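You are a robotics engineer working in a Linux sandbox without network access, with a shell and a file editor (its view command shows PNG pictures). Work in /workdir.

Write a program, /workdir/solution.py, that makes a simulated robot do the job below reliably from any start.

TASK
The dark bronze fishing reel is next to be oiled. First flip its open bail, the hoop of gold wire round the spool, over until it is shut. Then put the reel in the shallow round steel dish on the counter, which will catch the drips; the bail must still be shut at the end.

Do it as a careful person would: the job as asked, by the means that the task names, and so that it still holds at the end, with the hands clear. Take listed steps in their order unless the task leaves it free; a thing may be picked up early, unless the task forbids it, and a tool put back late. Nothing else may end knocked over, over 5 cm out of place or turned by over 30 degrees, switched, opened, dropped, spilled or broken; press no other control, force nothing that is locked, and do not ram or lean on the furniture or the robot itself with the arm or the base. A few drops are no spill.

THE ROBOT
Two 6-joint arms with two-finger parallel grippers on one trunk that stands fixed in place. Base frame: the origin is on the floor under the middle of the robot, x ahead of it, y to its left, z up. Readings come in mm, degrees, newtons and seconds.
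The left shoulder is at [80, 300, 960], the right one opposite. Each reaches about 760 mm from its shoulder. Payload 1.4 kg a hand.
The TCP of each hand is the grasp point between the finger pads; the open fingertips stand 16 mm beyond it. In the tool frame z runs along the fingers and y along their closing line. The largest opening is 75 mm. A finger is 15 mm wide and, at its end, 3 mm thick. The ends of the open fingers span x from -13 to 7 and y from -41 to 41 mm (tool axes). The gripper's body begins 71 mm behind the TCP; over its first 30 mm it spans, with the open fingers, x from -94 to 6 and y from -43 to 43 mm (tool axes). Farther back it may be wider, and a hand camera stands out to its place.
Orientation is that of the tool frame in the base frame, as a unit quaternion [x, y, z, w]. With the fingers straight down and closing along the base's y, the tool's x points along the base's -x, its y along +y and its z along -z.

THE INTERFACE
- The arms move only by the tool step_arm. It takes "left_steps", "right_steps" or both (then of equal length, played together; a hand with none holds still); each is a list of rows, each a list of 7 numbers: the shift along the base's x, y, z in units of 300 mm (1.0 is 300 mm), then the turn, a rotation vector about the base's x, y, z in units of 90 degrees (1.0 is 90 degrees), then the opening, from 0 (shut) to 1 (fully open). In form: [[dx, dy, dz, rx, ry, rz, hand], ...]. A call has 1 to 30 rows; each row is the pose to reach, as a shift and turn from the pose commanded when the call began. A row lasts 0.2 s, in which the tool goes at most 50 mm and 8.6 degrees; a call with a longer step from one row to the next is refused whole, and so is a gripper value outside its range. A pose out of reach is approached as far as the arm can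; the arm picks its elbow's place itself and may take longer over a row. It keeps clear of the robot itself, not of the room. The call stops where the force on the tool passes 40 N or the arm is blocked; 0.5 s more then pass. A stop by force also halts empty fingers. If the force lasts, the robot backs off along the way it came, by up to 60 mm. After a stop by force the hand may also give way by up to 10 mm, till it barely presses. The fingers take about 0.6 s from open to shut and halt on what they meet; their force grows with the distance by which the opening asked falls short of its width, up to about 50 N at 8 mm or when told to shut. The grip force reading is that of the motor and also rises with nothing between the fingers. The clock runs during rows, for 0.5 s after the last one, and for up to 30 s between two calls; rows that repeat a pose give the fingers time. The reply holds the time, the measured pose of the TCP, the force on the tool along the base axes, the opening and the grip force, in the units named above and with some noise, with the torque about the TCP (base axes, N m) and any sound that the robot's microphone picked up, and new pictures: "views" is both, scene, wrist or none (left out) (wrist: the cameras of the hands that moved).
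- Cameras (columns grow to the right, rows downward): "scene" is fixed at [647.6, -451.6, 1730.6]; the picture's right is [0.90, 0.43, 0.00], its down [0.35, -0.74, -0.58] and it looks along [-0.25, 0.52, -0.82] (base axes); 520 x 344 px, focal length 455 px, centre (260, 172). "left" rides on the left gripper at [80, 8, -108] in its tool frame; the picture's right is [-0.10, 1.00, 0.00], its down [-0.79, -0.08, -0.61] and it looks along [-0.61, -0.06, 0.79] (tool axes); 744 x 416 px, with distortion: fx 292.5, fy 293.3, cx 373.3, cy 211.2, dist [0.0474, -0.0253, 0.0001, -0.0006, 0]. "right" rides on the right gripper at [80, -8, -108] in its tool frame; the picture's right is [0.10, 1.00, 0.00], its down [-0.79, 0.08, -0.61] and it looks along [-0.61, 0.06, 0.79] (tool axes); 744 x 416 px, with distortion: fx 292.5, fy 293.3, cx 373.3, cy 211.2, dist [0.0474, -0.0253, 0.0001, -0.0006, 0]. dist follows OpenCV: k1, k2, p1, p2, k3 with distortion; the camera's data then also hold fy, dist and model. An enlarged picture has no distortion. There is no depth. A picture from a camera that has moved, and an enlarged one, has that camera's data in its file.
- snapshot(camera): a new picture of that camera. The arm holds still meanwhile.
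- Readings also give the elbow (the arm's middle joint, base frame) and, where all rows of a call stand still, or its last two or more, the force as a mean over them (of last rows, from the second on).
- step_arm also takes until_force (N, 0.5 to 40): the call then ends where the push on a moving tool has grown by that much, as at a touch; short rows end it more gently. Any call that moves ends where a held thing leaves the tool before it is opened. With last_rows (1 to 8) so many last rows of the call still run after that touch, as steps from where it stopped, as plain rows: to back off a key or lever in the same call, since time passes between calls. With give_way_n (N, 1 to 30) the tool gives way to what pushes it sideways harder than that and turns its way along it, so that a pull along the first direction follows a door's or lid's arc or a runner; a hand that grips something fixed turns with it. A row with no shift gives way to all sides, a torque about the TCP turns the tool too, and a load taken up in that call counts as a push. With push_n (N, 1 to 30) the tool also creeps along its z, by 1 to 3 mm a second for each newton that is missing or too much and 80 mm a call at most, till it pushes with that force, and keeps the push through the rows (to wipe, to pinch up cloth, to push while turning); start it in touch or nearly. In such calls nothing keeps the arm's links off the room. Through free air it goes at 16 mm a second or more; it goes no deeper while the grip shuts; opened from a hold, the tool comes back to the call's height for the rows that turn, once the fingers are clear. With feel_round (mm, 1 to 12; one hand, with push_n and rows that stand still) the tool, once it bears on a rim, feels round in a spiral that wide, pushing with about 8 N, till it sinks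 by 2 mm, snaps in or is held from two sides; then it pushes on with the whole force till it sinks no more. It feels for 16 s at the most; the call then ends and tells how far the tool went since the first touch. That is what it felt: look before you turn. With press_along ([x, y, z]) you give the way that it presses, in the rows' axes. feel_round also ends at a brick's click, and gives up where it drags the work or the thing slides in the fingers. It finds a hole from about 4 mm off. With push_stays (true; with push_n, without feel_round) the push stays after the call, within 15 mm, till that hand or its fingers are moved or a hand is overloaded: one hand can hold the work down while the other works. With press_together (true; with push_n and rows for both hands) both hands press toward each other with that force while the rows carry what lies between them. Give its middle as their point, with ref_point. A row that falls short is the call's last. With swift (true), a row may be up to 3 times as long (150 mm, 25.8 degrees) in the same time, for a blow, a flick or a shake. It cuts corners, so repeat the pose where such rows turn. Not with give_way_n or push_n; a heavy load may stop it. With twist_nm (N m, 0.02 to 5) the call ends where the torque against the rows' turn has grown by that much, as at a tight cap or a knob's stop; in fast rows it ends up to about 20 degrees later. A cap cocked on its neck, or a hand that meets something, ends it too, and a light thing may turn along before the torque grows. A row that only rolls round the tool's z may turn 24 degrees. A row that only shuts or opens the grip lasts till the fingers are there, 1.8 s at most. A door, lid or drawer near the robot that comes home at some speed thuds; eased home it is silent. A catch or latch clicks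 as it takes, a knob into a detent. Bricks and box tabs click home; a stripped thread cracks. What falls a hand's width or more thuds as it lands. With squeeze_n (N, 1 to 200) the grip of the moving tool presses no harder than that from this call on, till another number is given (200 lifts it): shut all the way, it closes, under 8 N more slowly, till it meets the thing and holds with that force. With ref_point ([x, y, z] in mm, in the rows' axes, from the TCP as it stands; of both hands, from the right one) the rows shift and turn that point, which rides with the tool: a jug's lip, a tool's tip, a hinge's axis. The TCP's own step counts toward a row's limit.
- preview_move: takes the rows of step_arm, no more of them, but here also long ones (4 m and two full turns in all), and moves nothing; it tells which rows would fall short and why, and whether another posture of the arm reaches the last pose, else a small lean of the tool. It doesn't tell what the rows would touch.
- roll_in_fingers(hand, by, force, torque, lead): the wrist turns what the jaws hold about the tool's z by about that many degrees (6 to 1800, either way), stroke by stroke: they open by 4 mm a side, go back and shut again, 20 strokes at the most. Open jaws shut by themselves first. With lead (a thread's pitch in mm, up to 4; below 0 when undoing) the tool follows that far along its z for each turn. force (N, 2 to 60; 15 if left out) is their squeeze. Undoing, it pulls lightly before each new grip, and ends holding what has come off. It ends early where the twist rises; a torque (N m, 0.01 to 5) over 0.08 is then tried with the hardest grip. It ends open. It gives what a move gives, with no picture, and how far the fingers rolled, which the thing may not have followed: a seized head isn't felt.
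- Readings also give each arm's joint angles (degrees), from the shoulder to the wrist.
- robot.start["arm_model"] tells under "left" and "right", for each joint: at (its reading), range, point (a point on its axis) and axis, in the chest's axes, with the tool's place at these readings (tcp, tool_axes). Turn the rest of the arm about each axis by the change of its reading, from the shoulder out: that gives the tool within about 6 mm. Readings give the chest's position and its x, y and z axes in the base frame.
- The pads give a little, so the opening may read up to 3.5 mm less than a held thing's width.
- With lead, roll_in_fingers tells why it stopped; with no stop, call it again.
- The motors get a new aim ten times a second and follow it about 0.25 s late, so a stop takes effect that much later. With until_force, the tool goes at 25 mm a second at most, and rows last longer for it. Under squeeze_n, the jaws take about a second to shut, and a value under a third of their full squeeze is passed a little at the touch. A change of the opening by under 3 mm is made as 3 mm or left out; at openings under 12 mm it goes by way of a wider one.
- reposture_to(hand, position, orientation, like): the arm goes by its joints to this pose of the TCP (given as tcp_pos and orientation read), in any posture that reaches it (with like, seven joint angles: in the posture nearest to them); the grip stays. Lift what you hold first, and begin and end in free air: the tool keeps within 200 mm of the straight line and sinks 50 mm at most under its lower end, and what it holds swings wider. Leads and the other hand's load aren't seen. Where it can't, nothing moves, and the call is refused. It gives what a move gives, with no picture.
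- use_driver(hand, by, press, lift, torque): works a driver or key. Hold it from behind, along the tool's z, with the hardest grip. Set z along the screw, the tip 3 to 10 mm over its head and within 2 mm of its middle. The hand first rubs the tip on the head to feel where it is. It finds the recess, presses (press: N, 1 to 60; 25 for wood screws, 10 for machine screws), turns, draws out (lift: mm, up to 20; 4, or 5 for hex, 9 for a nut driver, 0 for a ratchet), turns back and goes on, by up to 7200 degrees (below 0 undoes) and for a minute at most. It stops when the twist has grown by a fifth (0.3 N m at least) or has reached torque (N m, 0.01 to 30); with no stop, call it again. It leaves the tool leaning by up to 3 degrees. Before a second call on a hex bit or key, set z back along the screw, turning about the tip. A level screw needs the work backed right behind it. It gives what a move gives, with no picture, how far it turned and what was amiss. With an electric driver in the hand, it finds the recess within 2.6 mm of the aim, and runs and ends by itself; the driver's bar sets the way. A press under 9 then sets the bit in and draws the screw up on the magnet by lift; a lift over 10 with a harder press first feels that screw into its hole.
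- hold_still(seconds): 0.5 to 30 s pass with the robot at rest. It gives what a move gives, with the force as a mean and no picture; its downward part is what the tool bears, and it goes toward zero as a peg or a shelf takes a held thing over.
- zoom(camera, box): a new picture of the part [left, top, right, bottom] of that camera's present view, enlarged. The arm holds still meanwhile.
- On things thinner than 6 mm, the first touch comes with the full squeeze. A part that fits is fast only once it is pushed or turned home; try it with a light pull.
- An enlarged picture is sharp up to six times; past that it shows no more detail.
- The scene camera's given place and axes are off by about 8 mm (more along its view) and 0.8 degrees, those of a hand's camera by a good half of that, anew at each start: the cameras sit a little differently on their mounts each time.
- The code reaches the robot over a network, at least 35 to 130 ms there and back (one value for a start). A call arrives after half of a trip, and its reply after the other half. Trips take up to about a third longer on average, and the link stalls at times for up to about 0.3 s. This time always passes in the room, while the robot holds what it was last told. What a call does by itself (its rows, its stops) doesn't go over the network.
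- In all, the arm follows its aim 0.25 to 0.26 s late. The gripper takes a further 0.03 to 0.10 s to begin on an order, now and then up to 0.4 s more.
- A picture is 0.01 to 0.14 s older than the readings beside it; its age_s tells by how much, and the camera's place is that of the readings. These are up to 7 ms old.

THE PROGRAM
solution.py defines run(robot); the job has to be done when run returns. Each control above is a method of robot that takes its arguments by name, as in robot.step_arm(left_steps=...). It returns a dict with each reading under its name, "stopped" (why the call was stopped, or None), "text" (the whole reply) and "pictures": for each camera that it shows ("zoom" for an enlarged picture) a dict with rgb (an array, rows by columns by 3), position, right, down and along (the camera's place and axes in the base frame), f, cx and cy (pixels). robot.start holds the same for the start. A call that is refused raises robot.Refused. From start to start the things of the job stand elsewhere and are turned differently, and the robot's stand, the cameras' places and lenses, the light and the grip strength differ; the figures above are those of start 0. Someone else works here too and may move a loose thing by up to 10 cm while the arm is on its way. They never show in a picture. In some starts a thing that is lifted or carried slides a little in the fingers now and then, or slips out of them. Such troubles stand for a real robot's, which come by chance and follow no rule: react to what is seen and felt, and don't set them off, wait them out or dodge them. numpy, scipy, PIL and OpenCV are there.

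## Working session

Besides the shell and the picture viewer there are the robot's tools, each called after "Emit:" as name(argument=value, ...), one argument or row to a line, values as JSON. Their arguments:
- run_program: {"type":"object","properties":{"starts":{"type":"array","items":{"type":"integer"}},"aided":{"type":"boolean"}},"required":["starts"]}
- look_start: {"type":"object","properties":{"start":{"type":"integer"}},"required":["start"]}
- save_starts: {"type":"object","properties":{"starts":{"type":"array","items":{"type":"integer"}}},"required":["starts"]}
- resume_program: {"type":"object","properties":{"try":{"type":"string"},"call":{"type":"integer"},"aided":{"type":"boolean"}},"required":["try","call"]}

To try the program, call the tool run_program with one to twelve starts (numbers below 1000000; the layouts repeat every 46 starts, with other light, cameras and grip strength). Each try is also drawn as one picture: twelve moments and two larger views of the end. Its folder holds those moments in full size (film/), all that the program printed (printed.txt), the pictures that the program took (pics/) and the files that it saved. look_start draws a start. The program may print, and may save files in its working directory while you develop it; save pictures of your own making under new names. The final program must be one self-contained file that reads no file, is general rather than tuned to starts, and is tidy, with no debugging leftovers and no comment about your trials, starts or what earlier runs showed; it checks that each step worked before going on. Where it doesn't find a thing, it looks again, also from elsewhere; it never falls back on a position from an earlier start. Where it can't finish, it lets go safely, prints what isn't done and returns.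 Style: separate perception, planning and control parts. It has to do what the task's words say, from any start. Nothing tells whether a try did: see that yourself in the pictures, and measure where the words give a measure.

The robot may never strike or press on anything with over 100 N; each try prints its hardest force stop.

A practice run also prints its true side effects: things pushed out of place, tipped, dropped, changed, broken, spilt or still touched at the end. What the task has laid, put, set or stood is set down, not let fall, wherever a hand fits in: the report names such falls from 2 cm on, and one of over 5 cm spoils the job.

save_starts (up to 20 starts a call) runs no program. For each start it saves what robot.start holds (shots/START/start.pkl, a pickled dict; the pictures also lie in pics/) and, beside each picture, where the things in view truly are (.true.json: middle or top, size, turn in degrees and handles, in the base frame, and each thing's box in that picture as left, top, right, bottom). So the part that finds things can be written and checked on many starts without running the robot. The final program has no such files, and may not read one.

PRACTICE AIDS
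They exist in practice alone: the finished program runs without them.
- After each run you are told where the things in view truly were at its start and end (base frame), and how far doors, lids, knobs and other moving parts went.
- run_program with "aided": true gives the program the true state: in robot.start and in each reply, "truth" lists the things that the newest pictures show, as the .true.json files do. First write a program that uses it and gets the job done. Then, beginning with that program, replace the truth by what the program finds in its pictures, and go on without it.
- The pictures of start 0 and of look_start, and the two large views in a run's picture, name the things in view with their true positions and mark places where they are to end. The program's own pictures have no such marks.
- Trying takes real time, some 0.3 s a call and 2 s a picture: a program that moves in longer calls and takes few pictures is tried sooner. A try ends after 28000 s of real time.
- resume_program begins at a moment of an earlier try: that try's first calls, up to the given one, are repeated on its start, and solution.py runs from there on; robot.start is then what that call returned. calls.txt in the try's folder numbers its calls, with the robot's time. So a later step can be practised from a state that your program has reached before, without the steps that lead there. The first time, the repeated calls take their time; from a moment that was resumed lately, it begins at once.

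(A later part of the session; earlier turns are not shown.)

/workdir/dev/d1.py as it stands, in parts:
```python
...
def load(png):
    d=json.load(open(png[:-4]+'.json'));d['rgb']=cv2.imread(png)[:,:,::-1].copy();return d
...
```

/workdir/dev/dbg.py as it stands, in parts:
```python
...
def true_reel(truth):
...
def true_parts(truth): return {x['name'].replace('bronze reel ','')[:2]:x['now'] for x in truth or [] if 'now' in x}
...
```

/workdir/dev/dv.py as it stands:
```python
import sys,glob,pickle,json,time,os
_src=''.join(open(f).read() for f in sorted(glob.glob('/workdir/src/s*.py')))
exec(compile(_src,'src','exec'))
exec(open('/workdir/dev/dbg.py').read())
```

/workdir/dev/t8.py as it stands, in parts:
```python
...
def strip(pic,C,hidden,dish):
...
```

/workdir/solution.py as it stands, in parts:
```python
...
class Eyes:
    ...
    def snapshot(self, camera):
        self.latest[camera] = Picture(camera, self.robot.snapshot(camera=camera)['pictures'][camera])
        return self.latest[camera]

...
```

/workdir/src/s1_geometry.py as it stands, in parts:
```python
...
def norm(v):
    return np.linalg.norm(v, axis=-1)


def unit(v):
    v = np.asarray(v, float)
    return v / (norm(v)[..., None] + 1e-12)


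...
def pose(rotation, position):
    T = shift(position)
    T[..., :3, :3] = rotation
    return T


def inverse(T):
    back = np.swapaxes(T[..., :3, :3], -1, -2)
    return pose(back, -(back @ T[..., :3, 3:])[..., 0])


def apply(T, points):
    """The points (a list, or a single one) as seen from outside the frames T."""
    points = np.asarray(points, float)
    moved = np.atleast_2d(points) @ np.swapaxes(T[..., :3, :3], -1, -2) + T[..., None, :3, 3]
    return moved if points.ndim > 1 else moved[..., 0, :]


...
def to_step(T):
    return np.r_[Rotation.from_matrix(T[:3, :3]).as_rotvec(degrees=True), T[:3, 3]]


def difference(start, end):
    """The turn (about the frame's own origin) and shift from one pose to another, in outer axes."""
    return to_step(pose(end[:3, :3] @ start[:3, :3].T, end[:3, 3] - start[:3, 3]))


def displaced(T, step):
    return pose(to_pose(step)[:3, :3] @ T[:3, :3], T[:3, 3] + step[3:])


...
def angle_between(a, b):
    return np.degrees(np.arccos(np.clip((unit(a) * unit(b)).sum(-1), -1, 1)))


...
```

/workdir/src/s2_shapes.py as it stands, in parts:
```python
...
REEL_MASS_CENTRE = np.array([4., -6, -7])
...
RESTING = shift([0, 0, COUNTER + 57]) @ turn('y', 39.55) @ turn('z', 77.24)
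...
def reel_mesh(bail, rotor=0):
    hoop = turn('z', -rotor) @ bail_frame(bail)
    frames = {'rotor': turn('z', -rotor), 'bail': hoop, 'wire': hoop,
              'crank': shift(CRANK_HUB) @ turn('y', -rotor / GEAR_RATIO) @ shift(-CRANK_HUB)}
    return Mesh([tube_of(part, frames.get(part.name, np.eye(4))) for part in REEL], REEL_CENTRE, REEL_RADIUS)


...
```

```bash
cd /workdir; head -70 runs/022_start114/notes.txt | cut -c1-170; echo; grep -v '#' runs/022_start116/notes.txt | tr '\n' ';'; grep '#' runs/022_start116/notes.txt | cut -c1-120
```

```text
c0 t0 survey 
c6 t14 find scene reel
   #0 c8 scene reel 0.70 1289 ok bail 118 0 d [-0.1 -0.3  3.5 -0.6  4.7  0. ] 
c8 t14 find scene dish
   #1 c10 scene dish 0.59 701 ok  d [-0.  -0.1 -0.  -2.1  6.9  0. ] 
c11 t14 choose_step 
c11 t14 inspect left reel
   #2 c14 left left 0.68 228 ok  d  
   #4 c15 left reel 0.63 869 ok bail 118 0 d [ 0.3  0.4 -0.4 16.9  3.6 -0. ] 
c15 t58 pick_up Tl(179,17)
   #5 c19 left reel 0.59 991 ok  d [ 0.2  0.1 -0.4  0.4  1.6 -0. ] 
c27 t78 deliver 
   #6 c29 left reel 0.53 864 ok  d [ 3.3  1.9  1.2  2.1 -3.2  0.5] 
   #7 c33 left reel 0.55 875 ok  d [-0.5  0.3  1.2 -0.7 -0.6 -0.4] 
c34 t90 set_down [667.9 250.  957. ]
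c41 t97 back_out 
c43 t101 survey 
   #8 c47 scene reel 0.73 673 ok bail 118 0 d [ 0.4 -0.6  0.8 -1.9 -2.6  0.2] 
   #9 c48 scene dish 0.57 699 ok  d [ 0.  -0.  -0.  -0.1  0.   0. ] 
c48 t109 choose_step 
c48 t109 inspect left reel
   #10 c51 left left 0.74 242 ok  d  
   #11 c52 left reel 0.65 1116 ok bail 118 0 d [-0.   0.8  0.5  1.  -4.3 -0.1] 
c52 t117 pick_up Sl(-97,25)
   #12 c55 left reel 0.61 854 ok  d [-0.1 -0.2  0.4  1.6  0.4  0.4] 
c64 t136 deliver 
   #13 c66 left reel 0.51 658 ok  d [-1.5  3.3  3.5  3.2  0.6  0.6] 
c66 t137 put_down 
STOP 67 stopped in row 1 (left hand): the force on the tool changed by as much as was asked; the commanded pose now lies on the row's line, as far along as the tool got
SETBACK no place was found to which the reel can be carried
c68 t145 back_out 
c70 t148 survey 
   #15 c75 scene reel 0.41 569 FAIL  d [0. 0. 0. 0. 0. 0.] 
c75 t158 find scene reel
   #17 c76 scene reel 0.38 552 FAIL  d [0. 0. 0. 0. 0. 0.] 
   #19 c80 left reel 0.49 695 ok bail 118 48 d [-0.7 -3.4 -6.7  9.5  9.9 -7.2] 
   #20 c83 scene dish 0.58 695 ok  d [ 0.  -0.  -0.  -0.1  0.   0. ] 
c83 t205 choose_step 
c83 t205 inspect left reel
   #22 c86 left reel 0.50 1165 ok bail 118 52 d [ 0.8 -1.3  2.8 -2.5 -0.1  1.6] 
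c86 t228 pick_up Sl(-135,30)
   #24 c89 left reel 0.60 1162 ok bail 118 55 d [ 0.5 -1.   2.  -0.1  1.4 -0.4] 
c98 t260 deliver 
   #25 c100 left reel 0.58 841 ok  d [ 0.5 -1.5  1.2  0.7  0.9 -0.8] 
c100 t261 put_down 
STOP 101 stopped in row 1 (left hand): the force on the tool changed by as much as was asked; the commanded pose now lies on the row's line, as far along as the tool got
SETBACK no place was found to which the reel can be carried
c102 t281 back_out 
c104 t284 survey 
   #27 c109 scene reel 0.75 578 ok bail 118 58 d [ 0.3 -5.9 -1.9 -2.9 -0.1 -1. ] 
   #28 c110 scene dish 0.58 696 ok  d [ 0. -0. -0. -0.  0.  0.] 
c110 t292 choose_step 
SETBACK neither hand gets at the reel
c110 t292 survey 
   #29 c111 scene reel 0.75 575 ok bail 118 58 d [ 0.  -0.   0.  -0.1 -0.1 -0.4] 
   #30 c112 scene dish 0.58 697 ok  d [ 0. -0. -0. -0.  0.  0.] 
c112 t292 choose_step 
SETBACK neither hand gets at the reel
c112 t292 survey 
   #31 c113 scene reel 0.75 575 ok bail 118 58 d [ 0.  -0.  -0.  -0.  -0.1 -0.2] 
   #32 c114 scene dish 0.57 699 ok  d [ 0. -0. -0. -0.  0.  0.] 
c114 t292 choose_step 
SETBACK neither hand gets at the reel
c114 t292 survey 
   #33 c115 scene reel 0.74 583 ok bail 118 58 d [ 0.  -0.  -0.  -0.  -0.  -0.1] 
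   #34 c116 scene dish 0.58 698 ok  d [ 0. -0. -0.  0.  0.  0.] 
c116 t292 choose_step 
SETBACK neither hand gets at the reel
c116 t292 survey 
   #35 c117 scene reel 0.75 579 ok bail 118 58 d [-0.  -0.  -0.  -0.  -0.  -0.1] 

c0 t0 survey ;c6 t10 find scene reel;c8 t10 find scene dish;c11 t10 choose_step ;c11 t10 inspect left reel;c15 t58 flip Fl(74,14);c27 t78 back_out ;c29 t81 survey ;c34 t87 choose_step ;c34 t87 inspect left reel;c37 t98 flip Fl(74,14);c48 t116 back_out ;c50 t119 survey ;c55 t125 choose_step ;c55 t125 inspect left dish;c58 t135 inspect left reel;c61 t143 pick_up Ll(67,21);c75 t160 deliver ;c84 t178 set_down [ 481.2 -242.3  961. ];c91 t186 back_out ;c93 t189 survey ;   #0 c8 scene reel 0.61 915 ok bail 118 0 d [ 0.1  0.5 -4.2  2.9 -1.2 -0. ] 
   #1 c10 scene dish 0.60 685 ok  d [ 0.   0.1 -0.   6.4  3.7  0. ] 
   #2 c14 left left 0.80 245 ok  d  
   #3 c15 left reel 0.64 1097 ok bail 118 0 d [-0.   0.2 -0.5  6.7  5.7  0.1] 
   #4 c18 left left 0.78 239 ok  d  
   #5 c19 left reel 0.68 740 ok bail 118 0 d [ 0.5 -0.1  0.4  3.2  0.6 -0.2] 
   #7 c33 scene reel 0.61 932 ok bail 118 0 d [-0.2 -0.   0.3 -1.   0.7 -0. ] 
   #8 c34 scene dish 0.60 679 ok  d [ 0.   0.   0.  -0.7 -0.6  0. ] 
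   #9 c37 left reel 0.63 1138 ok bail 118 0 d [ 0.2  0.1 -0.2 -0.2  0.1 -0.2] 
   #10 c40 left reel 0.67 741 ok bail 118 0 d [ 0.4 -0.1  0.3  1.9  0.6 -0.1] 
   #11 c54 scene reel 0.61 1067 ok bail 0 0 d [-0.4 -0.5  3.9 -2.9  0.9  0.1] 
   #12 c55 scene dish 0.60 679 ok  d [ 0.   0.  -0.  -0.5 -0.4  0. ] 
   #13 c58 left dish 0.52 519 ok  d [ -0.1  -0.   -0.  -16.1  -2.9  -0. ] 
   #14 c61 left reel 0.65 1013 ok bail 0 0 d [ 0.1  0.2 -0.2  0.9  0.7 -0.1] 
   #15 c64 left reel 0.69 837 ok bail 0 0 d [-0.1 -0.   0.6  1.2 -0.4  0.4] 
   #16 c77 left reel 0.64 731 ok bail 0 0 d [ 0.4 -0.6 -0.2 -0.8 -1.2 -0.4] 
   #17 c81 scene dish 0.59 488 ok  d [-0.   0.   0.   0.2  0.3 -0. ] 
   #18 c83 left reel 0.62 720 ok bail 0 0 d [-0.  -0.1 -0.2 -0.2  0.1  0.5] 
   #19 c97 scene reel 0.62 1087 ok bail 0 0 d [-0.5  0.3 -0.5 -5.2  1.7  0.3] 
   #20 c98 scene dish 0.64 387 ok  d [-0.   0.   0.   0.1  0.5 -0. ] 
```

View /workdir/runs/022_start113/fits0.png

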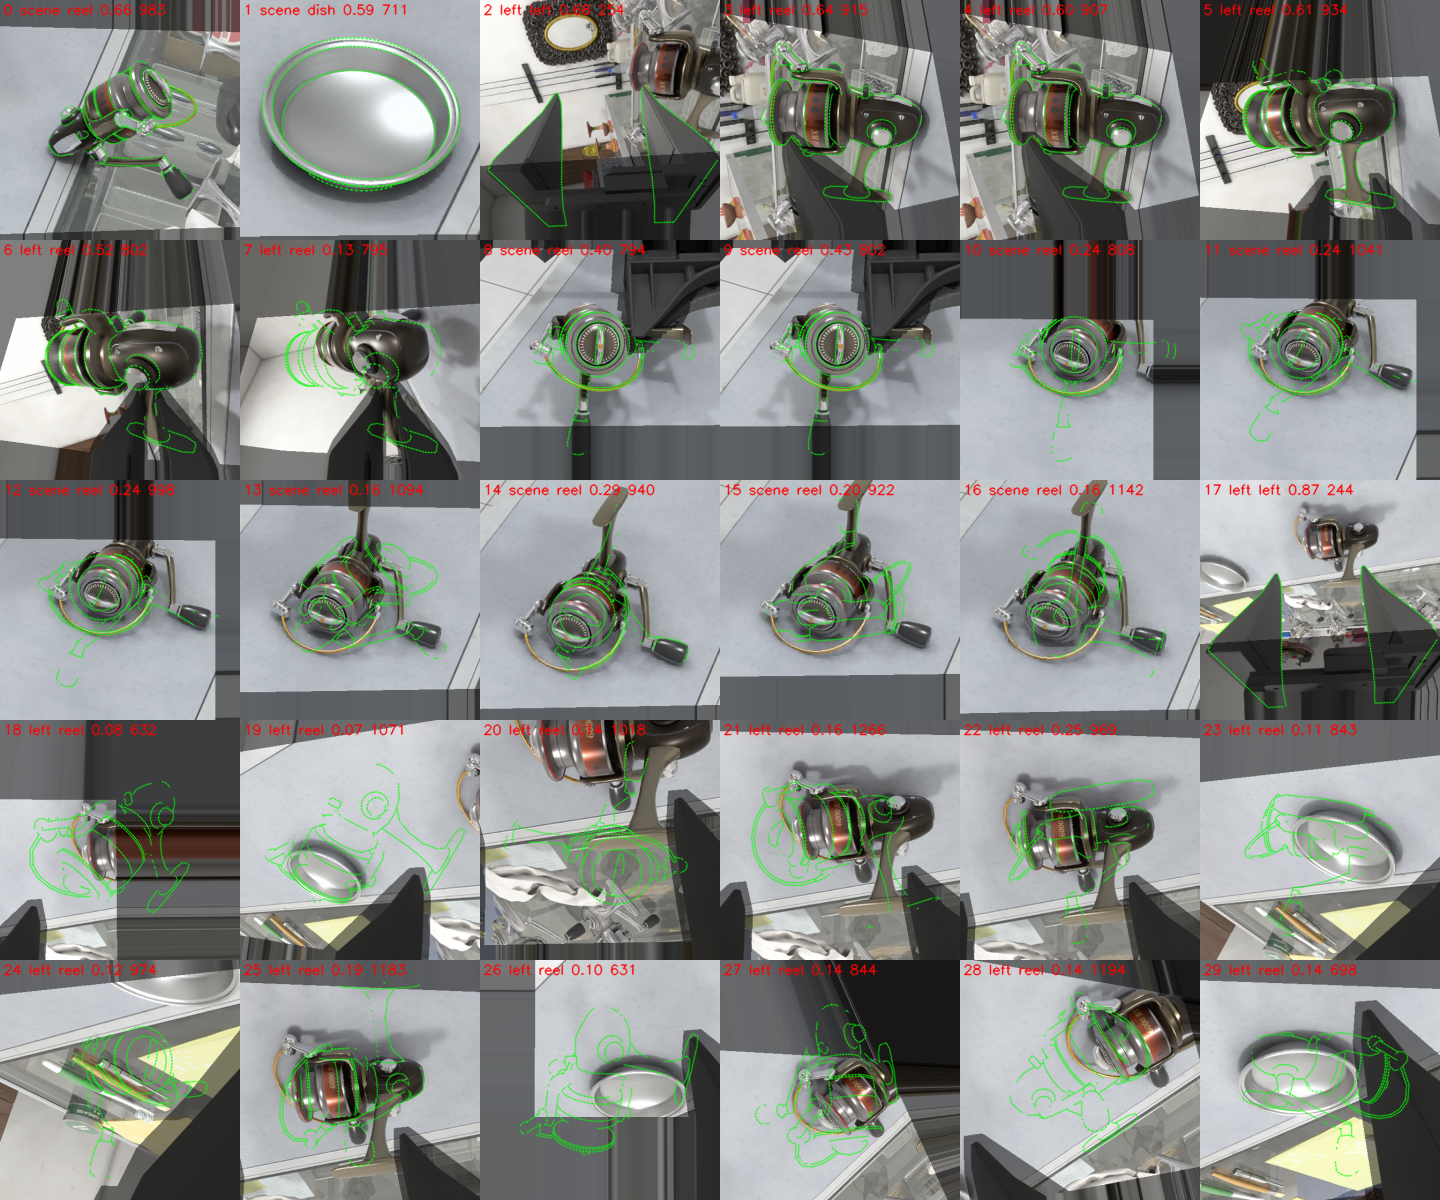

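```bash
cd /workdir; for d in runs/022_*; do echo $d $(stat -c %y $d/notes.txt | cut -c12-19); done | sort -k2; python3 dev/p1.py "range(46)" | cut -c1-150
```

```text
runs/022_start113 02:57:09
runs/022_start109 23:43:43
runs/022_start106 23:44:06
runs/022_start111 23:44:09
runs/022_start103 23:44:34
runs/022_start100 23:44:42
runs/022_start98 23:44:44
runs/022_start116 23:45:59
runs/022_start117 23:47:57
runs/022_start99 23:48:06
runs/022_start115 23:48:26
runs/022_start114 23:54:50
0 551,26,-26 14.8 Sr(-97,25)->539,100,-90 | 7.3 Fr(-50,1) | 5.6 Lr(-64,40)->dish 15s
1 621,113,58 8.2 Fl(63,9) | 6.3 Ll(67,21)->dish 1s
2 436,65,-85 7.3 Fr(-5,27) | 5.9 Lr(-64,40)->dish 2s
3 464,-10,-63 7.8 Fr(-41,11) | 5.5 Lr(-64,40)->dish 2s
4 477,139,115 7.1 Fl(14,12) | 6.3 Ll(55,31)->dish 2s
5 577,219,19 17.4 Tl(132,15)->577,200,90 | 7.1 Fl(49,6) | 5.8 Ll(44,45)->dish 3s
6 502,176,171 6.9 Fr(28,5) | 6.2 Lr(61,37)->dish 2s
7 577,175,32 14.9 Fl(86,14) | 14.8 Tr(179,17)->545,150,59 | 6.5 Ll(55,31)->dish 3s
8 534,-24,-134 6.4 Fr(9,18) | 5.6 Lr(0,50)->dish 2s
9 603,183,105 6.8 Fl(28,5) | 6.1 Ll(55,31)->dish 2s
10 571,231,95 8.2 Fl(49,6) | 6.9 Ll(67,21)->dish 2s
11 528,25,126 5.9 Fl(-2,13) | 5.5 Ll(23,49)->dish 2s
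12 610,123,30 14.2 Fl(86,14) | 14.9 Tr(179,17)->552,100,59 | 6.3 Ll(55,31)->dish 3s
13 658,210,35 16.8 Tl(132,15)->644,200,90 | 7.2 Fl(40,15) | 5.9 Ll(61,37)->dish 3s
14 562,65,-141 6.3 Fr(9,18) | 5.5 Ll(-64,40)->dish 2s
15 556,118,-79 8.1 Fr(-40,11) | 5.9 Lr(-78,30)->dish 1s
16 616,13,-2 17.0 Tr(179,17)->532,-50,59 | 7.1 Fl(49,6) | 5.8 Ll(55,31)->dish 3s
17 549,48,78 7.6 Fl(40,15) | 6.4 Ll(67,21)->dish 1s
18 521,69,39 8.8 Fl(63,21) | 6.2 Ll(67,21)->dish 1s
19 523,135,39 9.1 Fl(67,27) | 6.3 Ll(67,21)->dish 2s
20 650,164,-89 11.9 Fl(-72,12) | 7.6 Ll(-64,18)->dish 1s
21 637,196,5 17.3 Tl(179,17)->414,100,-59 | 7.5 Fr(-41,11) | 5.6 Lr(-64,40)->dish 3s
22 660,107,-41 23.6 Tl(179,17)->643,50,-45 | 15.7 Sr(-97,25)->693,-300,-135 | 7.2 Fr(-50,1) | 5.4 Lr(-64,40)->dish 3s
23 770,99,46 17.0 Tl(132,15)->655,200,90 | 6.9 Fl(40,15) | 5.6 Ll(61,37)->dish 3s
24 539,202,39 10.7 Fl(74,14) | 7.2 Ll(74,27)->dish 1s
25 641,152,53 9.8 Fl(71,11) | 7.2 Ll(67,21)->dish 1s
26 619,152,-20 17.0 Tl(179,17)->433,100,-59 | 7.7 Fr(-41,11) | 5.7 Lr(-64,40)->dish 3s
27 684,172,-39 23.7 Tl(179,17)->626,200,-45 | 15.1 Sl(-97,25)->626,0,-105 | 7.2 Fr(-50,1) | 5.5 Lr(-64,40)->dish 3s
28 460,20,-131 6.6 Fr(9,18) | 5.7 Lr(0,50)->dish 1s
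29 583,176,80 7.5 Fl(33,24) | 6.0 Ll(61,37)->dish 1s
30 553,163,-167 6.3 Fl(-7,6) | 5.6 Ll(-64,40)->dish 2s
31 605,27,56 8.1 Fl(58,4) | 6.4 Ll(67,21)->dish 1s
32 587,125,-50 13.8 Sl(-97,25)->551,200,-120 | 6.6 Fr(0,13) | 5.5 Ll(-64,40)->dish 2s
33 529,87,-90 7.6 Fr(-14,17) | 5.6 Lr(-64,40)->dish 1s
34 538,12,-109 7.1 Fr(-5,10) | 5.9 Lr(-64,40)->dish 2s
35 639,203,-27 17.0 Tl(179,17)->420,100,-59 | 7.5 Fr(-41,11) | 5.6 Lr(-64,40)->dish 3s
36 557,35,90 6.2 Fl(28,5) | 5.6 Ll(61,37)->dish 1s
37 651,170,-46 19.6 Tl(-164,15)->583,50,-90 | 7.4 Fr(-50,1) | 5.9 Lr(-64,40)->dish 2s
38 572,-7,-95 7.5 Fr(-41,11) | 5.6 Lr(-64,40)->dish 1s
39 544,114,126 6.0 Fl(-2,13) | 5.5 Ll(23,49)->dish 1s
40 420,121,-140 6.2 Fr(-2,13) | 5.9 Lr(0,50)->dish 2s
41 484,177,30 11.3 Fl(86,14) | 7.0 Ll(81,33)->dish 1s
42 575,201,151 7.7 Fl(-2,13) | 7.5 Lr(61,15)->dish 2s
43 551,58,41 8.7 Fl(63,21) | 6.2 Ll(67,21)->dish 2s
44 643,109,-36 16.9 Tl(179,17)->416,100,-59 | 7.1 Fr(-50,1) | 5.5 Lr(-64,40)->dish 3s
45 620,166,-100 9.3 Fr(-40,11) | 6.9 Lr(-64,18)->dish 1s
```

View /workdir/runs/022_start114/fits0.png

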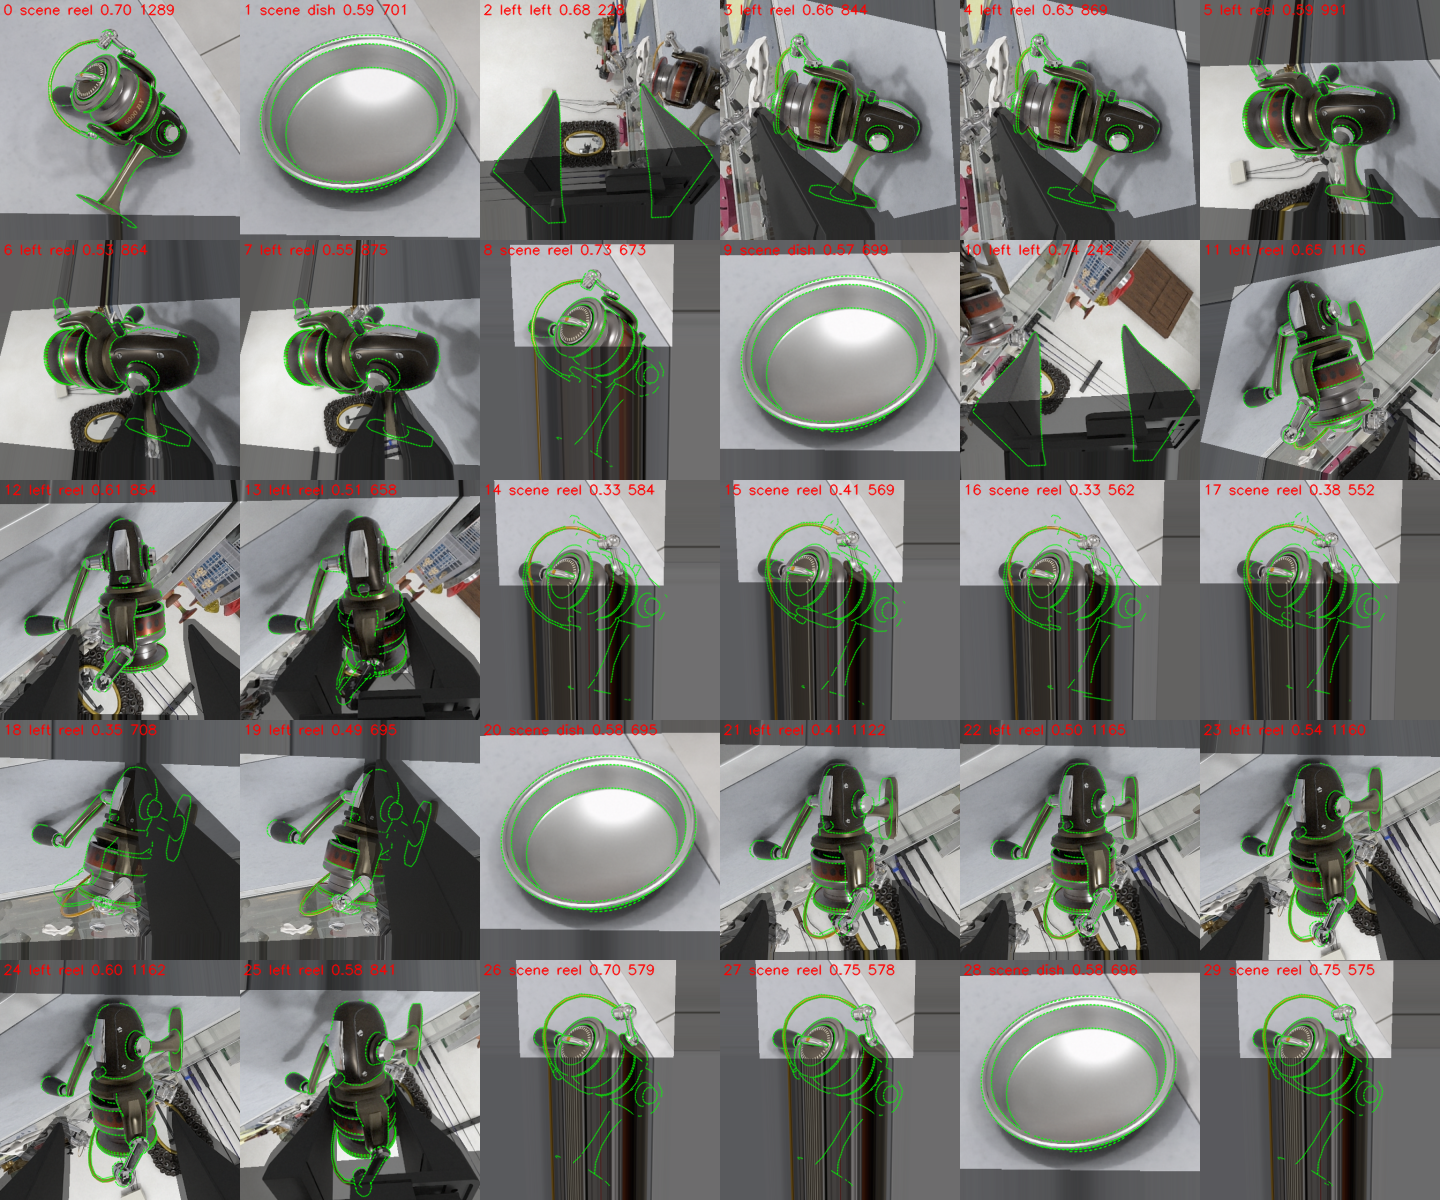

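```bash
cd /workdir; cat > dev/c1.py <<'E'
import pickle,sys,numpy as np
np.set_printoptions(precision=1,suppress=True,linewidth=200)
C=pickle.load(open(f'/workdir/runs/{sys.argv[1]}/calls.pkl','rb'));h=sys.argv[2]
for i in range(int(sys.argv[3]),int(sys.argv[4])):
    k,kw,o=C[i]
    if h+'_tcp_pos' in o: print(i,k[:6],len(kw.get(h+'_steps',[])),'t',o.get('t'),np.array(o[h+'_tcp_pos']),'F',np.array(o[h+'_force']),'open',o[h+'_opening'],'gf',o[h+'_gripper_force'],np.array(o[h+'_joint angles']).round(),[l[:80] for l in o['text'].split('\n') if 'sound' in l or 'heard' in l])
    else: print(i,k)
E
python3 dev/c1.py 022_start113 left 20 42; echo; python3 dev/c1.py 022_start114 left 56 71; python3 - <<'E'
import glob,pickle
for r in sorted(glob.glob('/workdir/runs/02*/calls.pkl')):
    C=pickle.load(open(r,'rb'));o=[]
    for k,kw,x in C:
        for h in('left','right'):
            if 3<x.get(h+'_opening',0)<62 and x.get(h+'_gripper_force',0)>15: o.append((h[0],x[h+'_opening'],round(x[h+'_gripper_force'])))
    s=[];
    for a in o:
        if not s or abs(s[-1][1]-a[1])>.45 or s[-1][0]!=a[0]: s.append(a)
    print(r.split('/')[3],' '.join('%s%.1f/%d'%a for a in s))
E
```

```text
20 step_a 5 t 67.9 [595.8 240.9 958. ] F [-4.7 -0.5  0.8] open 30.1 gf 0.1 [  4.  24.   0. 126. -44.  97.  88.] []
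21 step_a 1 t 68.6 [595.7 241.5 957. ] F [-2.4 -0.4  2.1] open 30.1 gf 0.0 [  4.  24.   0. 126. -44.  97.  88.] []
22 step_a 1 t 69.4 [595.6 241.8 957. ] F [-0.5 -0.9  2. ] open 30.1 gf 0.0 [  4.  24.   0. 126. -44.  96.  88.] []
23 step_a 1 t 70.2 [594.7 242.3 954.4] F [ 2.4 -0.6 -0.5] open 30.1 gf 0.0 [  4.  24.   0. 126. -44.  96.  88.] []
24 step_a 4 t 71.5 [618.5 242.  948.5] F [-4.5 -0.9  1.4] open 30.1 gf 0.2 [  3.  29.   0. 120. -44.  97.  88.] []
25 step_a 1 t 72.3 [618.9 244.4 948.7] F [-2.7 -0.8  0.4] open 30.1 gf 0.0 [  3.  29.   0. 120. -43.  96.  88.] []
26 step_a 2 t 73.4 [618.5 244.3 946.7] F [-3.2 -0.5  0.1] open 12.1 gf 58.1 [  3.  29.   0. 120. -43.  96.  88.] []
27 step_a 2 t 74.4 [619.2 243.9 950. ] F [-0.1 -1.  -4. ] open 12.1 gf 57.9 [  3.  28.   0. 120. -43.  96.  88.] []
28 step_a 5 t 76.0 [616.8 244.9 971.2] F [-1.6  0.4 -7.9] open 12.1 gf 58.3 [  3.  25.   0. 118. -37.  96.  88.] []
29 hold_s 0 t 77.0 [617.  244.9 971.5] F [-0.1  0.2 -6.9] open 12.1 gf 58.2 [  3.  25.   0. 118. -37.  96.  88.] []
30 zoom
31 step_a 28 t 85.4 [450.2 124.3 983.4] F [-7.1  2.  -0.8] open 11.9 gf 58.1 [  2.  17.   0. 126. -28.  29.  62.] []
32 hold_s 0 t 86.5 [450.2 124.3 983.5] F [-4.5  0.8 -1.9] open 11.9 gf 57.6 [  2.  17.   0. 126. -28.  29.  62.] []
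33 hold_s 0 t 87.5 [450.2 124.3 983.5] F [-4.5  0.6 -2.3] open 11.9 gf 57.5 [  2.  17.   0. 126. -28.  29.  62.] []
34 zoom
35 zoom
36 step_a 2 t 108.6 [451.5 122.9 984.1] F [0.2 2.3 2.3] open 11.7 gf 57.9 [  2.  18.   0. 126. -31.  28.  61.] []
37 step_a 1 t 109.3 [451.8 123.4 984.1] F [ 0.1 -0.6 -0.5] open 11.7 gf 57.8 [  2.  18.   0. 126. -31.  28.  61.] []
38 step_a 2 t 110.5 [451.6 123.9 982.1] F [ 0.5  0.6 -0.4] open 30.4 gf 3.0 [  2.  18.   0. 126. -31.  28.  61.] []
39 step_a 8 t 112.0 [443.8 139.5 977.1] F [ 0.2 -0.4 -0.1] open 29.7 gf 0.2 [ -1.  16.   0. 128. -28.  27.  58.] []
40 step_a 2 t 113.0 [443.8 139.5 977.1] F [ 0.7  0.8 -0.4] open 29.7 gf 0.1 [ -1.  16.   0. 128. -28.  27.  58.] []
41 step_a 8 t 115.1 [420.  186.8 983.6] F [ 5.7  0.1 -4.1] open 30.1 gf 2.7 [ -9.  10.   0. 130. -15.  22.  47.] []

56 step_a 5 t 127.3 [631.2 234.4 964.2] F [-9.6  4.7 -1.2] open 74.8 gf 0.0 [ 20.  52.   0.  50.  38. 141.  -4.] []
57 step_a 2 t 128.3 [635.2 231.8 962.8] F [1.3 0.3 0.4] open 74.8 gf 0.2 [ 20.  53.   0.  49.  38. 141.  -4.] []
58 step_a 1 t 129.1 [635.6 229.7 960.7] F [-12.2   6.6  -3.2] open 74.8 gf 0.1 [ 20.  54.   0.  48.  38. 140.  -3.] []
59 step_a 1 t 129.9 [637.6 230.2 962.9] F [-7.1  3.4 -2.4] open 74.8 gf 0.1 [ 20.  54.   0.  47.  38. 140.  -3.] []
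60 step_a 4 t 131.3 [654.3 245.  956.4] F [ 2.7 -2.   1.4] open 74.8 gf 0.1 [ 18.  56.   0.  45.  36. 139.  -6.] []
61 step_a 1 t 132.1 [654.3 243.9 953.1] F [-2.5  0.8  1.6] open 74.8 gf 0.2 [ 18.  58.   0.  42.  38. 139.  -5.] []
62 step_a 2 t 133.8 [654.8 244.1 953.5] F [0.2 0.6 1.1] open 55.1 gf 49.4 [ 18.  58.   0.  43.  37. 140.  -6.] []
63 step_a 1 t 134.6 [656.7 244.3 954.8] F [-7.6  2.8 -6. ] open 55.1 gf 49.8 [ 18.  58.   0.  41.  38. 140.  -5.] []
64 step_a 5 t 136.2 [653.7 244.  964. ] F [ 5.4 -1.9 -5.6] open 55.1 gf 49.5 [ 18.  61.   0.  33.  46. 139.  -5.] []
65 hold_s 0 t 137.3 [653.7 243.9 964.3] F [ 7.6 -4.4 -4.3] open 55.1 gf 49.4 [ 18.  61.   0.  33.  46. 139.  -5.] []
66 snapshot
67 step_a 1 t 143.0 [647.9 244.1 959.7] F [-8.8  4.1 -2.8] open 54.5 gf 47.5 [ 18.  60.   0.  36.  46. 138.  -5.] []
68 step_a 5 t 144.6 [649.7 243.9 958.8] F [-6.4  2.2  0.6] open 54.5 gf 47.2 [ 18.  61.   0.  34.  47. 138.  -5.] []
69 step_a 2 t 145.8 [649.2 242.  949.7] F [-4.5  1.8  0.1] open 74.5 gf 0.0 [ 18.  62.   0.  34.  47. 137.  -5.] []
70 step_a 8 t 148.2 [607.7 214.8 951.4] F [-6.8  4.3 -2.6] open 74.5 gf 0.4 [ 22.  55.   0.  45.  51. 140.  -0.] []
020_start0 r55.1/50 r56.9/50
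020_start20 l55.2/56
020_start44 l11.8/59 r57.4/58
020_start5 l12.2/50 l55.0/50
021_start47 l56.3/56
021_start48 r57.4/55
021_start49 r57.4/58
021_start50 l56.5/58
021_start53 
021_start55 l55.1/56
021_start56 l56.4/52
021_start58 l11.9/60 l56.4/60
021_start59 l11.7/57 l55.2/56
021_start61 r57.4/56
021_start62 l12.1/59 r11.7/60 l56.6/59
021_start64 l55.0/60
022_start100 r57.6/57
022_start103 l55.3/53
022_start106 r55.4/50
022_start109 l56.5/51 l55.8/47
022_start111 l56.5/54
022_start113 l12.1/58
022_start114 l12.2/50 l55.1/49 l54.5/48 l55.7/50
022_start115 l11.8/58 l55.2/58
022_start116 l56.4/54
022_start117 r11.8/55 l56.2/55
022_start98 r55.1/55
022_start99 r12.6/53 l56.2/53
```

```bash
cd /workdir; python3 - <<'E'
import pickle,glob
C=pickle.load(open('runs/022_start113/calls.pkl','rb'));rows=C[31][1]['left_steps']
src=''.join(open(f).read() for f in ['src/s1_geometry.py','src/s2_shapes.py','dev/dbg.py'])
src+=f"\nROWS={rows!r}\n"+'''
def run(robot):
    def show(r,ref=[]):
        T=pose(Rotation.from_quat(r['left_orientation']).as_matrix(),r['left_tcp_pos'])
        s=robot.snapshot(camera='scene');Q=true_reel(s['truth'])
        X=inverse(T)@Q
        if not ref: ref.append(X)
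        print(r['t'],to_step(X@inverse(ref[0])),'low %.1f'%(apply(Q,reel_mesh(118,0).corners)[:,2].min()-900),r['left_opening'],r['left_force'],true_parts(s['truth']))
    show(robot.hold_still(seconds=.5))
    P=[np.zeros(6)]+[np.r_[np.array(r[3:6])*90,np.array(r[:3])*300] for r in ROWS];P=[displaced(np.eye(4),p) for p in P]
    for k in range(0,28,4):
        st=[difference(P[k],p) for p in P[k+1:k+5]]
        show(robot.step_arm(left_steps=[[*map(float,s[3:]/300),*map(float,s[:3]/90),0] for s in st]))
    for k in range(2): show(robot.hold_still(seconds=10))
'''
open('solution.py','w').write(src)
E
cat runs/022_start113/calls.txt | sed -n 27,33p
```

```text
27 74.4 s step_arm
28 76.0 s step_arm
29 77.0 s hold_still
30 77.0 s zoom
31 85.4 s step_arm
32 86.5 s hold_still
33 87.5 s hold_still
```

Emit:
resume_program(
  try="022_start113",
  call=29,
  aided=true,
)

```text
start 113: the program ran to its end; ended at 109 s after 20 calls; force stops 0; side effects: reel bronze is still touched; picture: runs/023_start113/film.png
truly, at the start (base frame, mm): bronze reel bail middle [675.0, 175.0, 987.0], turned to 118.0 degrees (shut 0.0, open 118.0); bronze reel middle [633.0, 235.0, 949.0], turned 169.0 degrees; parts dish middle [524.0, -103.0, 911.0], turned -140.0 degrees; bronze reel anti-reverse switch middle [619.0, 171.0, 944.0], turned to -22.0 degrees (shut -22.0, open 22.0); bronze reel rotor middle [639.0, 196.0, 960.0], turned to -2.4 degrees (shut 0.0, open 360.0); bronze reel spool middle [655.0, 198.0, 980.0], turned 169.0 degrees; bronze reel drag knob middle [674.0, 199.0, 1002.0], turned 169.0 degrees; bronze reel crank middle [661.0, 190.0, 917.0], turned to -0.5 degrees (shut 0.0, open 360.0); bronze reel grip middle [715.0, 180.0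, 917.0], turned to 2.1 degrees (shut 0.0, open 360.0)
truly, at the end (base frame, mm): bronze reel bail middle [418.0, 39.0, 1011.0], turned to 118.0 degrees (shut 0.0, open 118.0); bronze reel middle [456.0, 106.0, 981.0], turned 108.0 degrees; parts dish middle [524.0, -103.0, 911.0], turned -140.0 degrees; bronze reel rotor middle [425.0, 81.0, 986.0], turned to 36.6 degrees (shut 0.0, open 360.0); bronze reel crank middle [424.0, 74.0, 938.0], turned to 7.0 degrees (shut 0.0, open 360.0); bronze reel spool middle [436.0, 61.0, 999.0], turned 108.0 degrees; bronze reel drag knob middle [447.0, 39.0, 1014.0], turned 108.0 degrees; bronze reel grip middle [435.0, 24.0, 917.0], turned to -807.3 degrees (shut 0.0, open 360.0); crumpled tissue middle [715.0, 78.0, 912.0], its own corners [[736.0, 149.0, 911.0], [781.0, 129.0, 914.0], [689.0, 12.0, 900.0], [669.0, 6.0, 910.0]], 20% lying open; medium silver reel middle [780.0, 151.0, 943.0], turned -129.0 degrees; medium silver reel rotor middle [811.0, 141.0, 953.0], turned to -0.0 degrees (shut 0.0, open 360.0); hook carton middle [715.0, 95.0, 722.0], turned -94.0 degrees; large silver reel bail middle [798.0, 10.0, 996.0], turned to -0.0 degrees (shut 0.0, open 118.0); medium silver reel spool middle [816.0, 154.0, 970.0], turned -129.0 degrees; torn tissue scrap middle [782.0, 271.0, 906.0], its own corners [[754.0, 258.0, 902.0], [789.0, 245.0, 900.0], [798.0, 276.0, 902.0], [779.0, 298.0, 900.0]], 64% lying open; glass bead tray middle [708.0, 182.0, 720.0], turned -90.0 degrees
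truly, parts that move: bronze reel bail turns from 0 (shut) to 118 (open) degrees: 118 at the start, 118 to 118 on the way, 118 at the end; bronze reel anti-reverse switch turns from -22 (shut) to 22 (open) degrees: -22 at the start, -22 to -22 on the way, -22 at the end; bronze reel rotor turns from 0 (shut) to 360 (open) degrees: -2.4 at the start, -3.3 to 36.6 on the way, 36.6 at the end; bronze reel crank turns from 0 (shut) to 360 (open) degrees: -0.5 at the start, -0.6 to 7 on the way, 7 at the end; bronze reel grip turns from 0 (shut) to 360 (open) degrees: 2.1 at the start, -807.6 to 10.2 on the way, -807.3 at the end; medium silver reel rotor turns from 0 (shut) to 360 (open) degrees: -0 at the start, -0 to -0 on the way, -0 at the end; medium silver reel bail turns from 0 (shut) to 118 (open) degrees: -0 at the start, -0 to -0 on the way, -0 at the end; large silver reel bail turns from 0 (shut) to 118 (open) degrees: -0 at the start, -0 to -0 on the way, -0 at the end
78.0 [ 0.  0.  0. -0.  0.  0.] low 14.6 12.1 [-0.8, -0.2, -7.0] {'ba': 118.0, 'ro': -3.2, 'cr': -0.6, 'an': -22.0, 'gr': 10.2, 'me': -0.0}
79.5 [-0.1 -0.3 -0.1 -0.4 -0.3 -0.2] low 22.1 12.1 [5.9, -0.8, -5.0] {'ba': 118.0, 'ro': -3.3, 'cr': -0.6, 'an': -22.0, 'gr': 10.2, 'me': -0.0}
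81.0 [-10.8  -5.1   8.4   2.   -5.3   4.8] low 1.5 13.2 [5.7, 0.8, -3.3] {'ba': 118.0, 'ro': -3.1, 'cr': -0.6, 'an': -22.0, 'gr': 10.2, 'me': -0.0}
82.3 [-20.2  -1.5   1.6  -0.1  -5.5   6.6] low 1.4 11.7 [5.7, -1.3, -4.6] {'ba': 118.0, 'ro': 36.4, 'cr': 7.0, 'an': -22.0, 'gr': -151.1, 'me': -0.0}
83.8 [-20.   -1.8   1.6  -2.3  -6.8   6.3] low 1.2 11.7 [5.8, -0.8, -4.8] {'ba': 118.0, 'ro': 36.5, 'cr': 7.0, 'an': -22.0, 'gr': -331.0, 'me': -0.0}
85.2 [-19.8  -1.7   0.9  -5.4  -8.1   5.3] low 1.7 11.7 [3.0, -0.4, -2.7] {'ba': 118.0, 'ro': 36.5, 'cr': 7.0, 'an': -22.0, 'gr': -502.6, 'me': -0.0}
86.5 [-19.2  -1.5   0.5  -7.4  -8.2   3.7] low 1.6 11.7 [0.2, 1.4, -4.2] {'ba': 118.0, 'ro': 36.5, 'cr': 7.0, 'an': -22.0, 'gr': -695.6, 'me': -0.0}
88.0 [-18.9  -1.6   0.7  -8.6  -8.8   2.5] low 2.0 11.7 [0.3, -1.1, -5.0] {'ba': 118.0, 'ro': 36.5, 'cr': 7.0, 'an': -22.0, 'gr': -807.6, 'me': -0.0, 'la': -0.0}
98.5 [-19.4  -1.8   0.8  -8.6  -9.    2. ] low 1.5 11.7 [-2.1, -0.2, -3.7] {'ba': 118.0, 'ro': 36.6, 'cr': 7.0, 'an': -22.0, 'gr': -807.4, 'me': -0.0, 'la': -0.0}
109.1 [-19.5  -1.7   0.9  -8.1  -9.2   2.9] low 1.3 11.7 [-2.2, -0.8, -3.4] {'ba': 118.0, 'ro': 36.6, 'cr': 7.0, 'an': -22.0, 'gr': -807.3, 'me': -0.0, 'la': -0.0}
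```

```bash
cd /workdir; python3 - <<'E'
import glob,re,numpy as np
for r in sorted(glob.glob('runs/02[0-2]*/notes.txt')):
    out=[];mode=None;g=None
    for l in open(r):
        m=re.match(r'c\d+ t\d+ (\w+) ?(.*)',l)
        if m:
            if m[1]=='pick_up': out.append('| '+m[2].strip())
            if m[1] in('deliver','set_down','put_down','back_out','survey','choose_step'): mode=m[1]
        m=re.match(r'\s+#\d+ c\d+ (\w+) (reel|dish) ([\d.]+) (\d+) (\w+).* d \[([^\]]*)\]',l)
        if m:
            d=np.array(m[6].split(),float)
            if mode=='deliver' and m[2]=='reel': out.append('%.0f°%.0f'%(np.linalg.norm(d[:3]),np.linalg.norm(d[3:])) if m[5]=='ok' else 'X')
            elif m[5]=='FAIL' and len(out)<20: out.append('fail:'+m[1]+m[2])
    print(r.split('/')[1],*out[:14])
E
grep -B3 -A3 FAIL runs/022_start98/notes.txt | cut -c1-140
```

```text
020_start0 | Sr(-97,25) 3°2 0°1 | Lr(-64,40) 1°1 0°0
020_start20 | Ll(-64,18) 1°3 1°0
020_start44 | Tl(179,17) 1°2 1°1 | Lr(-64,40) 0°0 fail:rightdish fail:scenedish fail:rightdish fail:scenedish fail:scenedish 0°0
020_start5 | Tl(132,15) 2°2 0°1 | Ll(61,37) 0°0 0°1
021_start47 | Ll(67,21) 1°2 0°0
021_start48 | Lr(-64,40) 0°1 0°0
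021_start49 | Lr(-64,40) 0°1 0°0
021_start50 | Ll(55,31) 1°1 0°0
021_start53
021_start55 | Ll(61,37) 1°1 0°0
021_start56 | Ll(67,21) 0°1 0°0
021_start58 | Tl(132,15) 1°0 1°1 | Ll(55,31) 1°2 0°0
021_start59 | Tl(132,15) 0°1 0°0 | Ll(61,37) 0°1 0°1
021_start61 | Lr(-78,30) 2°1 0°0
021_start62 | Tl(132,15) 5°3 | Tr(179,17) 1°4 1°0 | Ll(55,31) 0°1 0°1
021_start64 | Ll(61,37) 0°1 0°0
022_start100 | Lr(0,50) 0°2 0°0
022_start103 | Ll(23,49) 1°1 0°1
022_start106 | Lr(0,50) 1°1 0°0
022_start109 | Ll(67,21) 5°4 1°1
022_start111 | Ll(67,21) 0°2 0°0
022_start113 | Tl(179,17) 6°4 X 17°23 fail:scenereel fail:scenereel fail:scenereel fail:scenereel fail:scenereel fail:scenereel fail:leftreel fail:leftreel fail:leftreel fail:leftreel
022_start114 | Tl(179,17) 4°4 1°1 | Sl(-97,25) 5°3 fail:scenereel fail:scenereel | Sl(-135,30) 2°1
022_start115 | Tl(132,15) 0°2 2°2 | Ll(61,37) 0°1 0°1
022_start116 | Ll(67,21) 1°1 0°1
022_start117 | Tr(147,17) 1°3 1°1 | Ll(55,31) 0°1 0°0
022_start98 | Lr(61,37) 0°1 fail:rightdish 0°0
022_start99 | Tr(179,17) 0°1 0°1 | Ll(55,31) 1°2 0°0
   #10 c45 right reel 0.70 962 ok bail 0 0 d [ 0.   0.1  0.3  0.6 -0.6  0.1] 
c54 t129 deliver 
   #11 c56 right reel 0.72 893 ok bail 0 0 d [-0.2  0.   0.  -0.7 -0.1  0.7] 
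   #12 c60 right dish 0.24 161 FAIL  d [0. 0. 0. 0. 0. 0.] 
   #13 c61 scene dish 0.45 432 ok  d [-0.  -0.   0.   0.   0.4 -0. ] 
   #14 c63 right reel 0.69 891 ok bail 0 0 d [-0.   0.2  0.3  0.2  0.2 -0.1] 
c64 t149 set_down [ 511.6 -279.5  961. ]
```

```bash
cd /workdir; cp -r src dev/src_022; cat > dev/ed.py <<'E'
def sub(f,a,b):
    f='/workdir/'+f;s=open(f).read();assert s.count(a)==1,(f,a[:60],s.count(a));open(f,'w').write(s.replace(a,b))
def cut(f,a,z,b):
    f='/workdir/'+f;s=open(f).read();assert s.count(a)==1,(f,a,s.count(a));i=s.index(a);j=s.index(z,i+1) if z else len(s);open(f,'w').write(s[:i]+b+s[j:])
S1,S2,S3,S4,S5,S6,S7,S8=['src/'+n for n in sorted(__import__('os').listdir('/workdir/src')) if n.endswith('.py')]
E
cat > dev/l1.py <<'E'
exec(open('/workdir/dev/dv.py').read())
from scipy.spatial import ConvexHull
def stable(corners):
    hull=ConvexHull(corners-REEL_MASS_CENTRE);planes=hull.equations;downs,heights=planes[:,:3],-planes[:,3]
    st=(((downs*heights[:,None])@downs.T-heights).max(1)<1e-6)
    return [(d,h) for d,h in zip(downs[st],heights[st])]
m=reel_mesh(118,0)
bare=np.concatenate([c for n,c in m.tubes if n not in('bail','wire')])
for label,c in [('bare',bare)]+[(f'{b} {r}',reel_mesh(b,r).corners) for b in (0,118) for r in (0,45,90,135,180,270)]:
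    out=[]
    for d,h in sorted(stable(c),key=lambda e:e[1]):
        if all(angle_between(d,o)>10 for o,_ in out) and h<50: out.append((d,h))
    print(label,' '.join('(%.2f %.2f %.2f)%.0f'%(*d,h) for d,h in out))
print(-RESTING[2,:3])
print('113:',unit(np.array([481,165,928])-[475,219,930]))
E
python3 dev/l1.py
```

```text
bare (0.19 0.98 -0.05)33 (-0.54 0.82 -0.17)33 (-0.29 0.95 -0.11)33 (-0.89 -0.29 -0.36)34 (0.13 -0.63 -0.77)47 (-0.21 -0.61 -0.76)48
0 0 (-0.89 -0.29 -0.36)34 (-0.44 0.81 -0.39)39 (0.17 0.93 -0.34)41 (-0.14 0.92 -0.36)41 (-0.76 0.46 -0.45)42 (0.13 -0.63 -0.77)47 (-0.21 -0.61 -0.76)48
0 45 (-0.99 -0.11 -0.09)33 (-0.81 0.46 -0.37)38 (0.16 0.92 -0.35)41 (-0.30 0.83 -0.46)42 (0.13 -0.62 -0.77)47
0 90 (-1.00 0.00 -0.01)33 (-0.86 0.51 -0.02)34 (-0.69 0.67 -0.28)35 (0.13 -0.61 -0.78)47
0 135 (-0.61 0.76 -0.22)33 (-0.29 0.95 -0.11)33 (-0.98 0.18 0.00)34 (0.13 -0.60 -0.79)48
0 180 (0.19 0.98 -0.05)33 (-0.54 0.82 -0.17)33 (-0.29 0.95 -0.11)33 (-0.94 0.04 -0.33)37 (0.14 -0.57 -0.81)49
0 270 (-0.48 0.80 -0.36)38 (-0.91 0.19 -0.37)38 (-0.83 0.41 -0.38)38 (-0.71 0.60 -0.37)38 (0.17 0.94 -0.28)39
118 0 (0.19 0.98 -0.05)33 (-0.54 0.82 -0.17)33 (-0.29 0.95 -0.11)33 (-0.87 -0.31 -0.39)35 (0.13 -0.63 -0.77)47 (-0.21 -0.61 -0.76)48
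118 45 (0.19 0.98 -0.07)33 (-0.95 -0.18 -0.26)34 (-0.46 0.81 -0.37)38 (-0.85 0.34 -0.39)38 (-0.66 0.66 -0.37)39 (0.13 -0.62 -0.77)47
118 90 (-0.99 -0.04 -0.11)34 (-0.74 0.59 -0.32)36 (0.17 0.94 -0.29)39 (0.13 -0.61 -0.78)47
118 135 (-0.61 0.76 -0.22)33 (-0.98 0.01 -0.18)35 (-0.95 0.28 -0.14)36 (0.13 -0.60 -0.79)48
118 180 (-0.58 0.78 -0.23)33 (-0.07 0.99 -0.13)34 (-0.25 0.96 -0.15)35 (-0.94 0.04 -0.33)37 (0.14 -0.57 -0.81)49
118 270 (-0.82 0.57 -0.04)34 (-0.96 0.28 0.00)34 (-0.69 0.67 -0.28)35 (0.17 0.94 -0.28)39
[ 0.1 -0.6 -0.8]
113: [ 0.1 -1.  -0. ]
```

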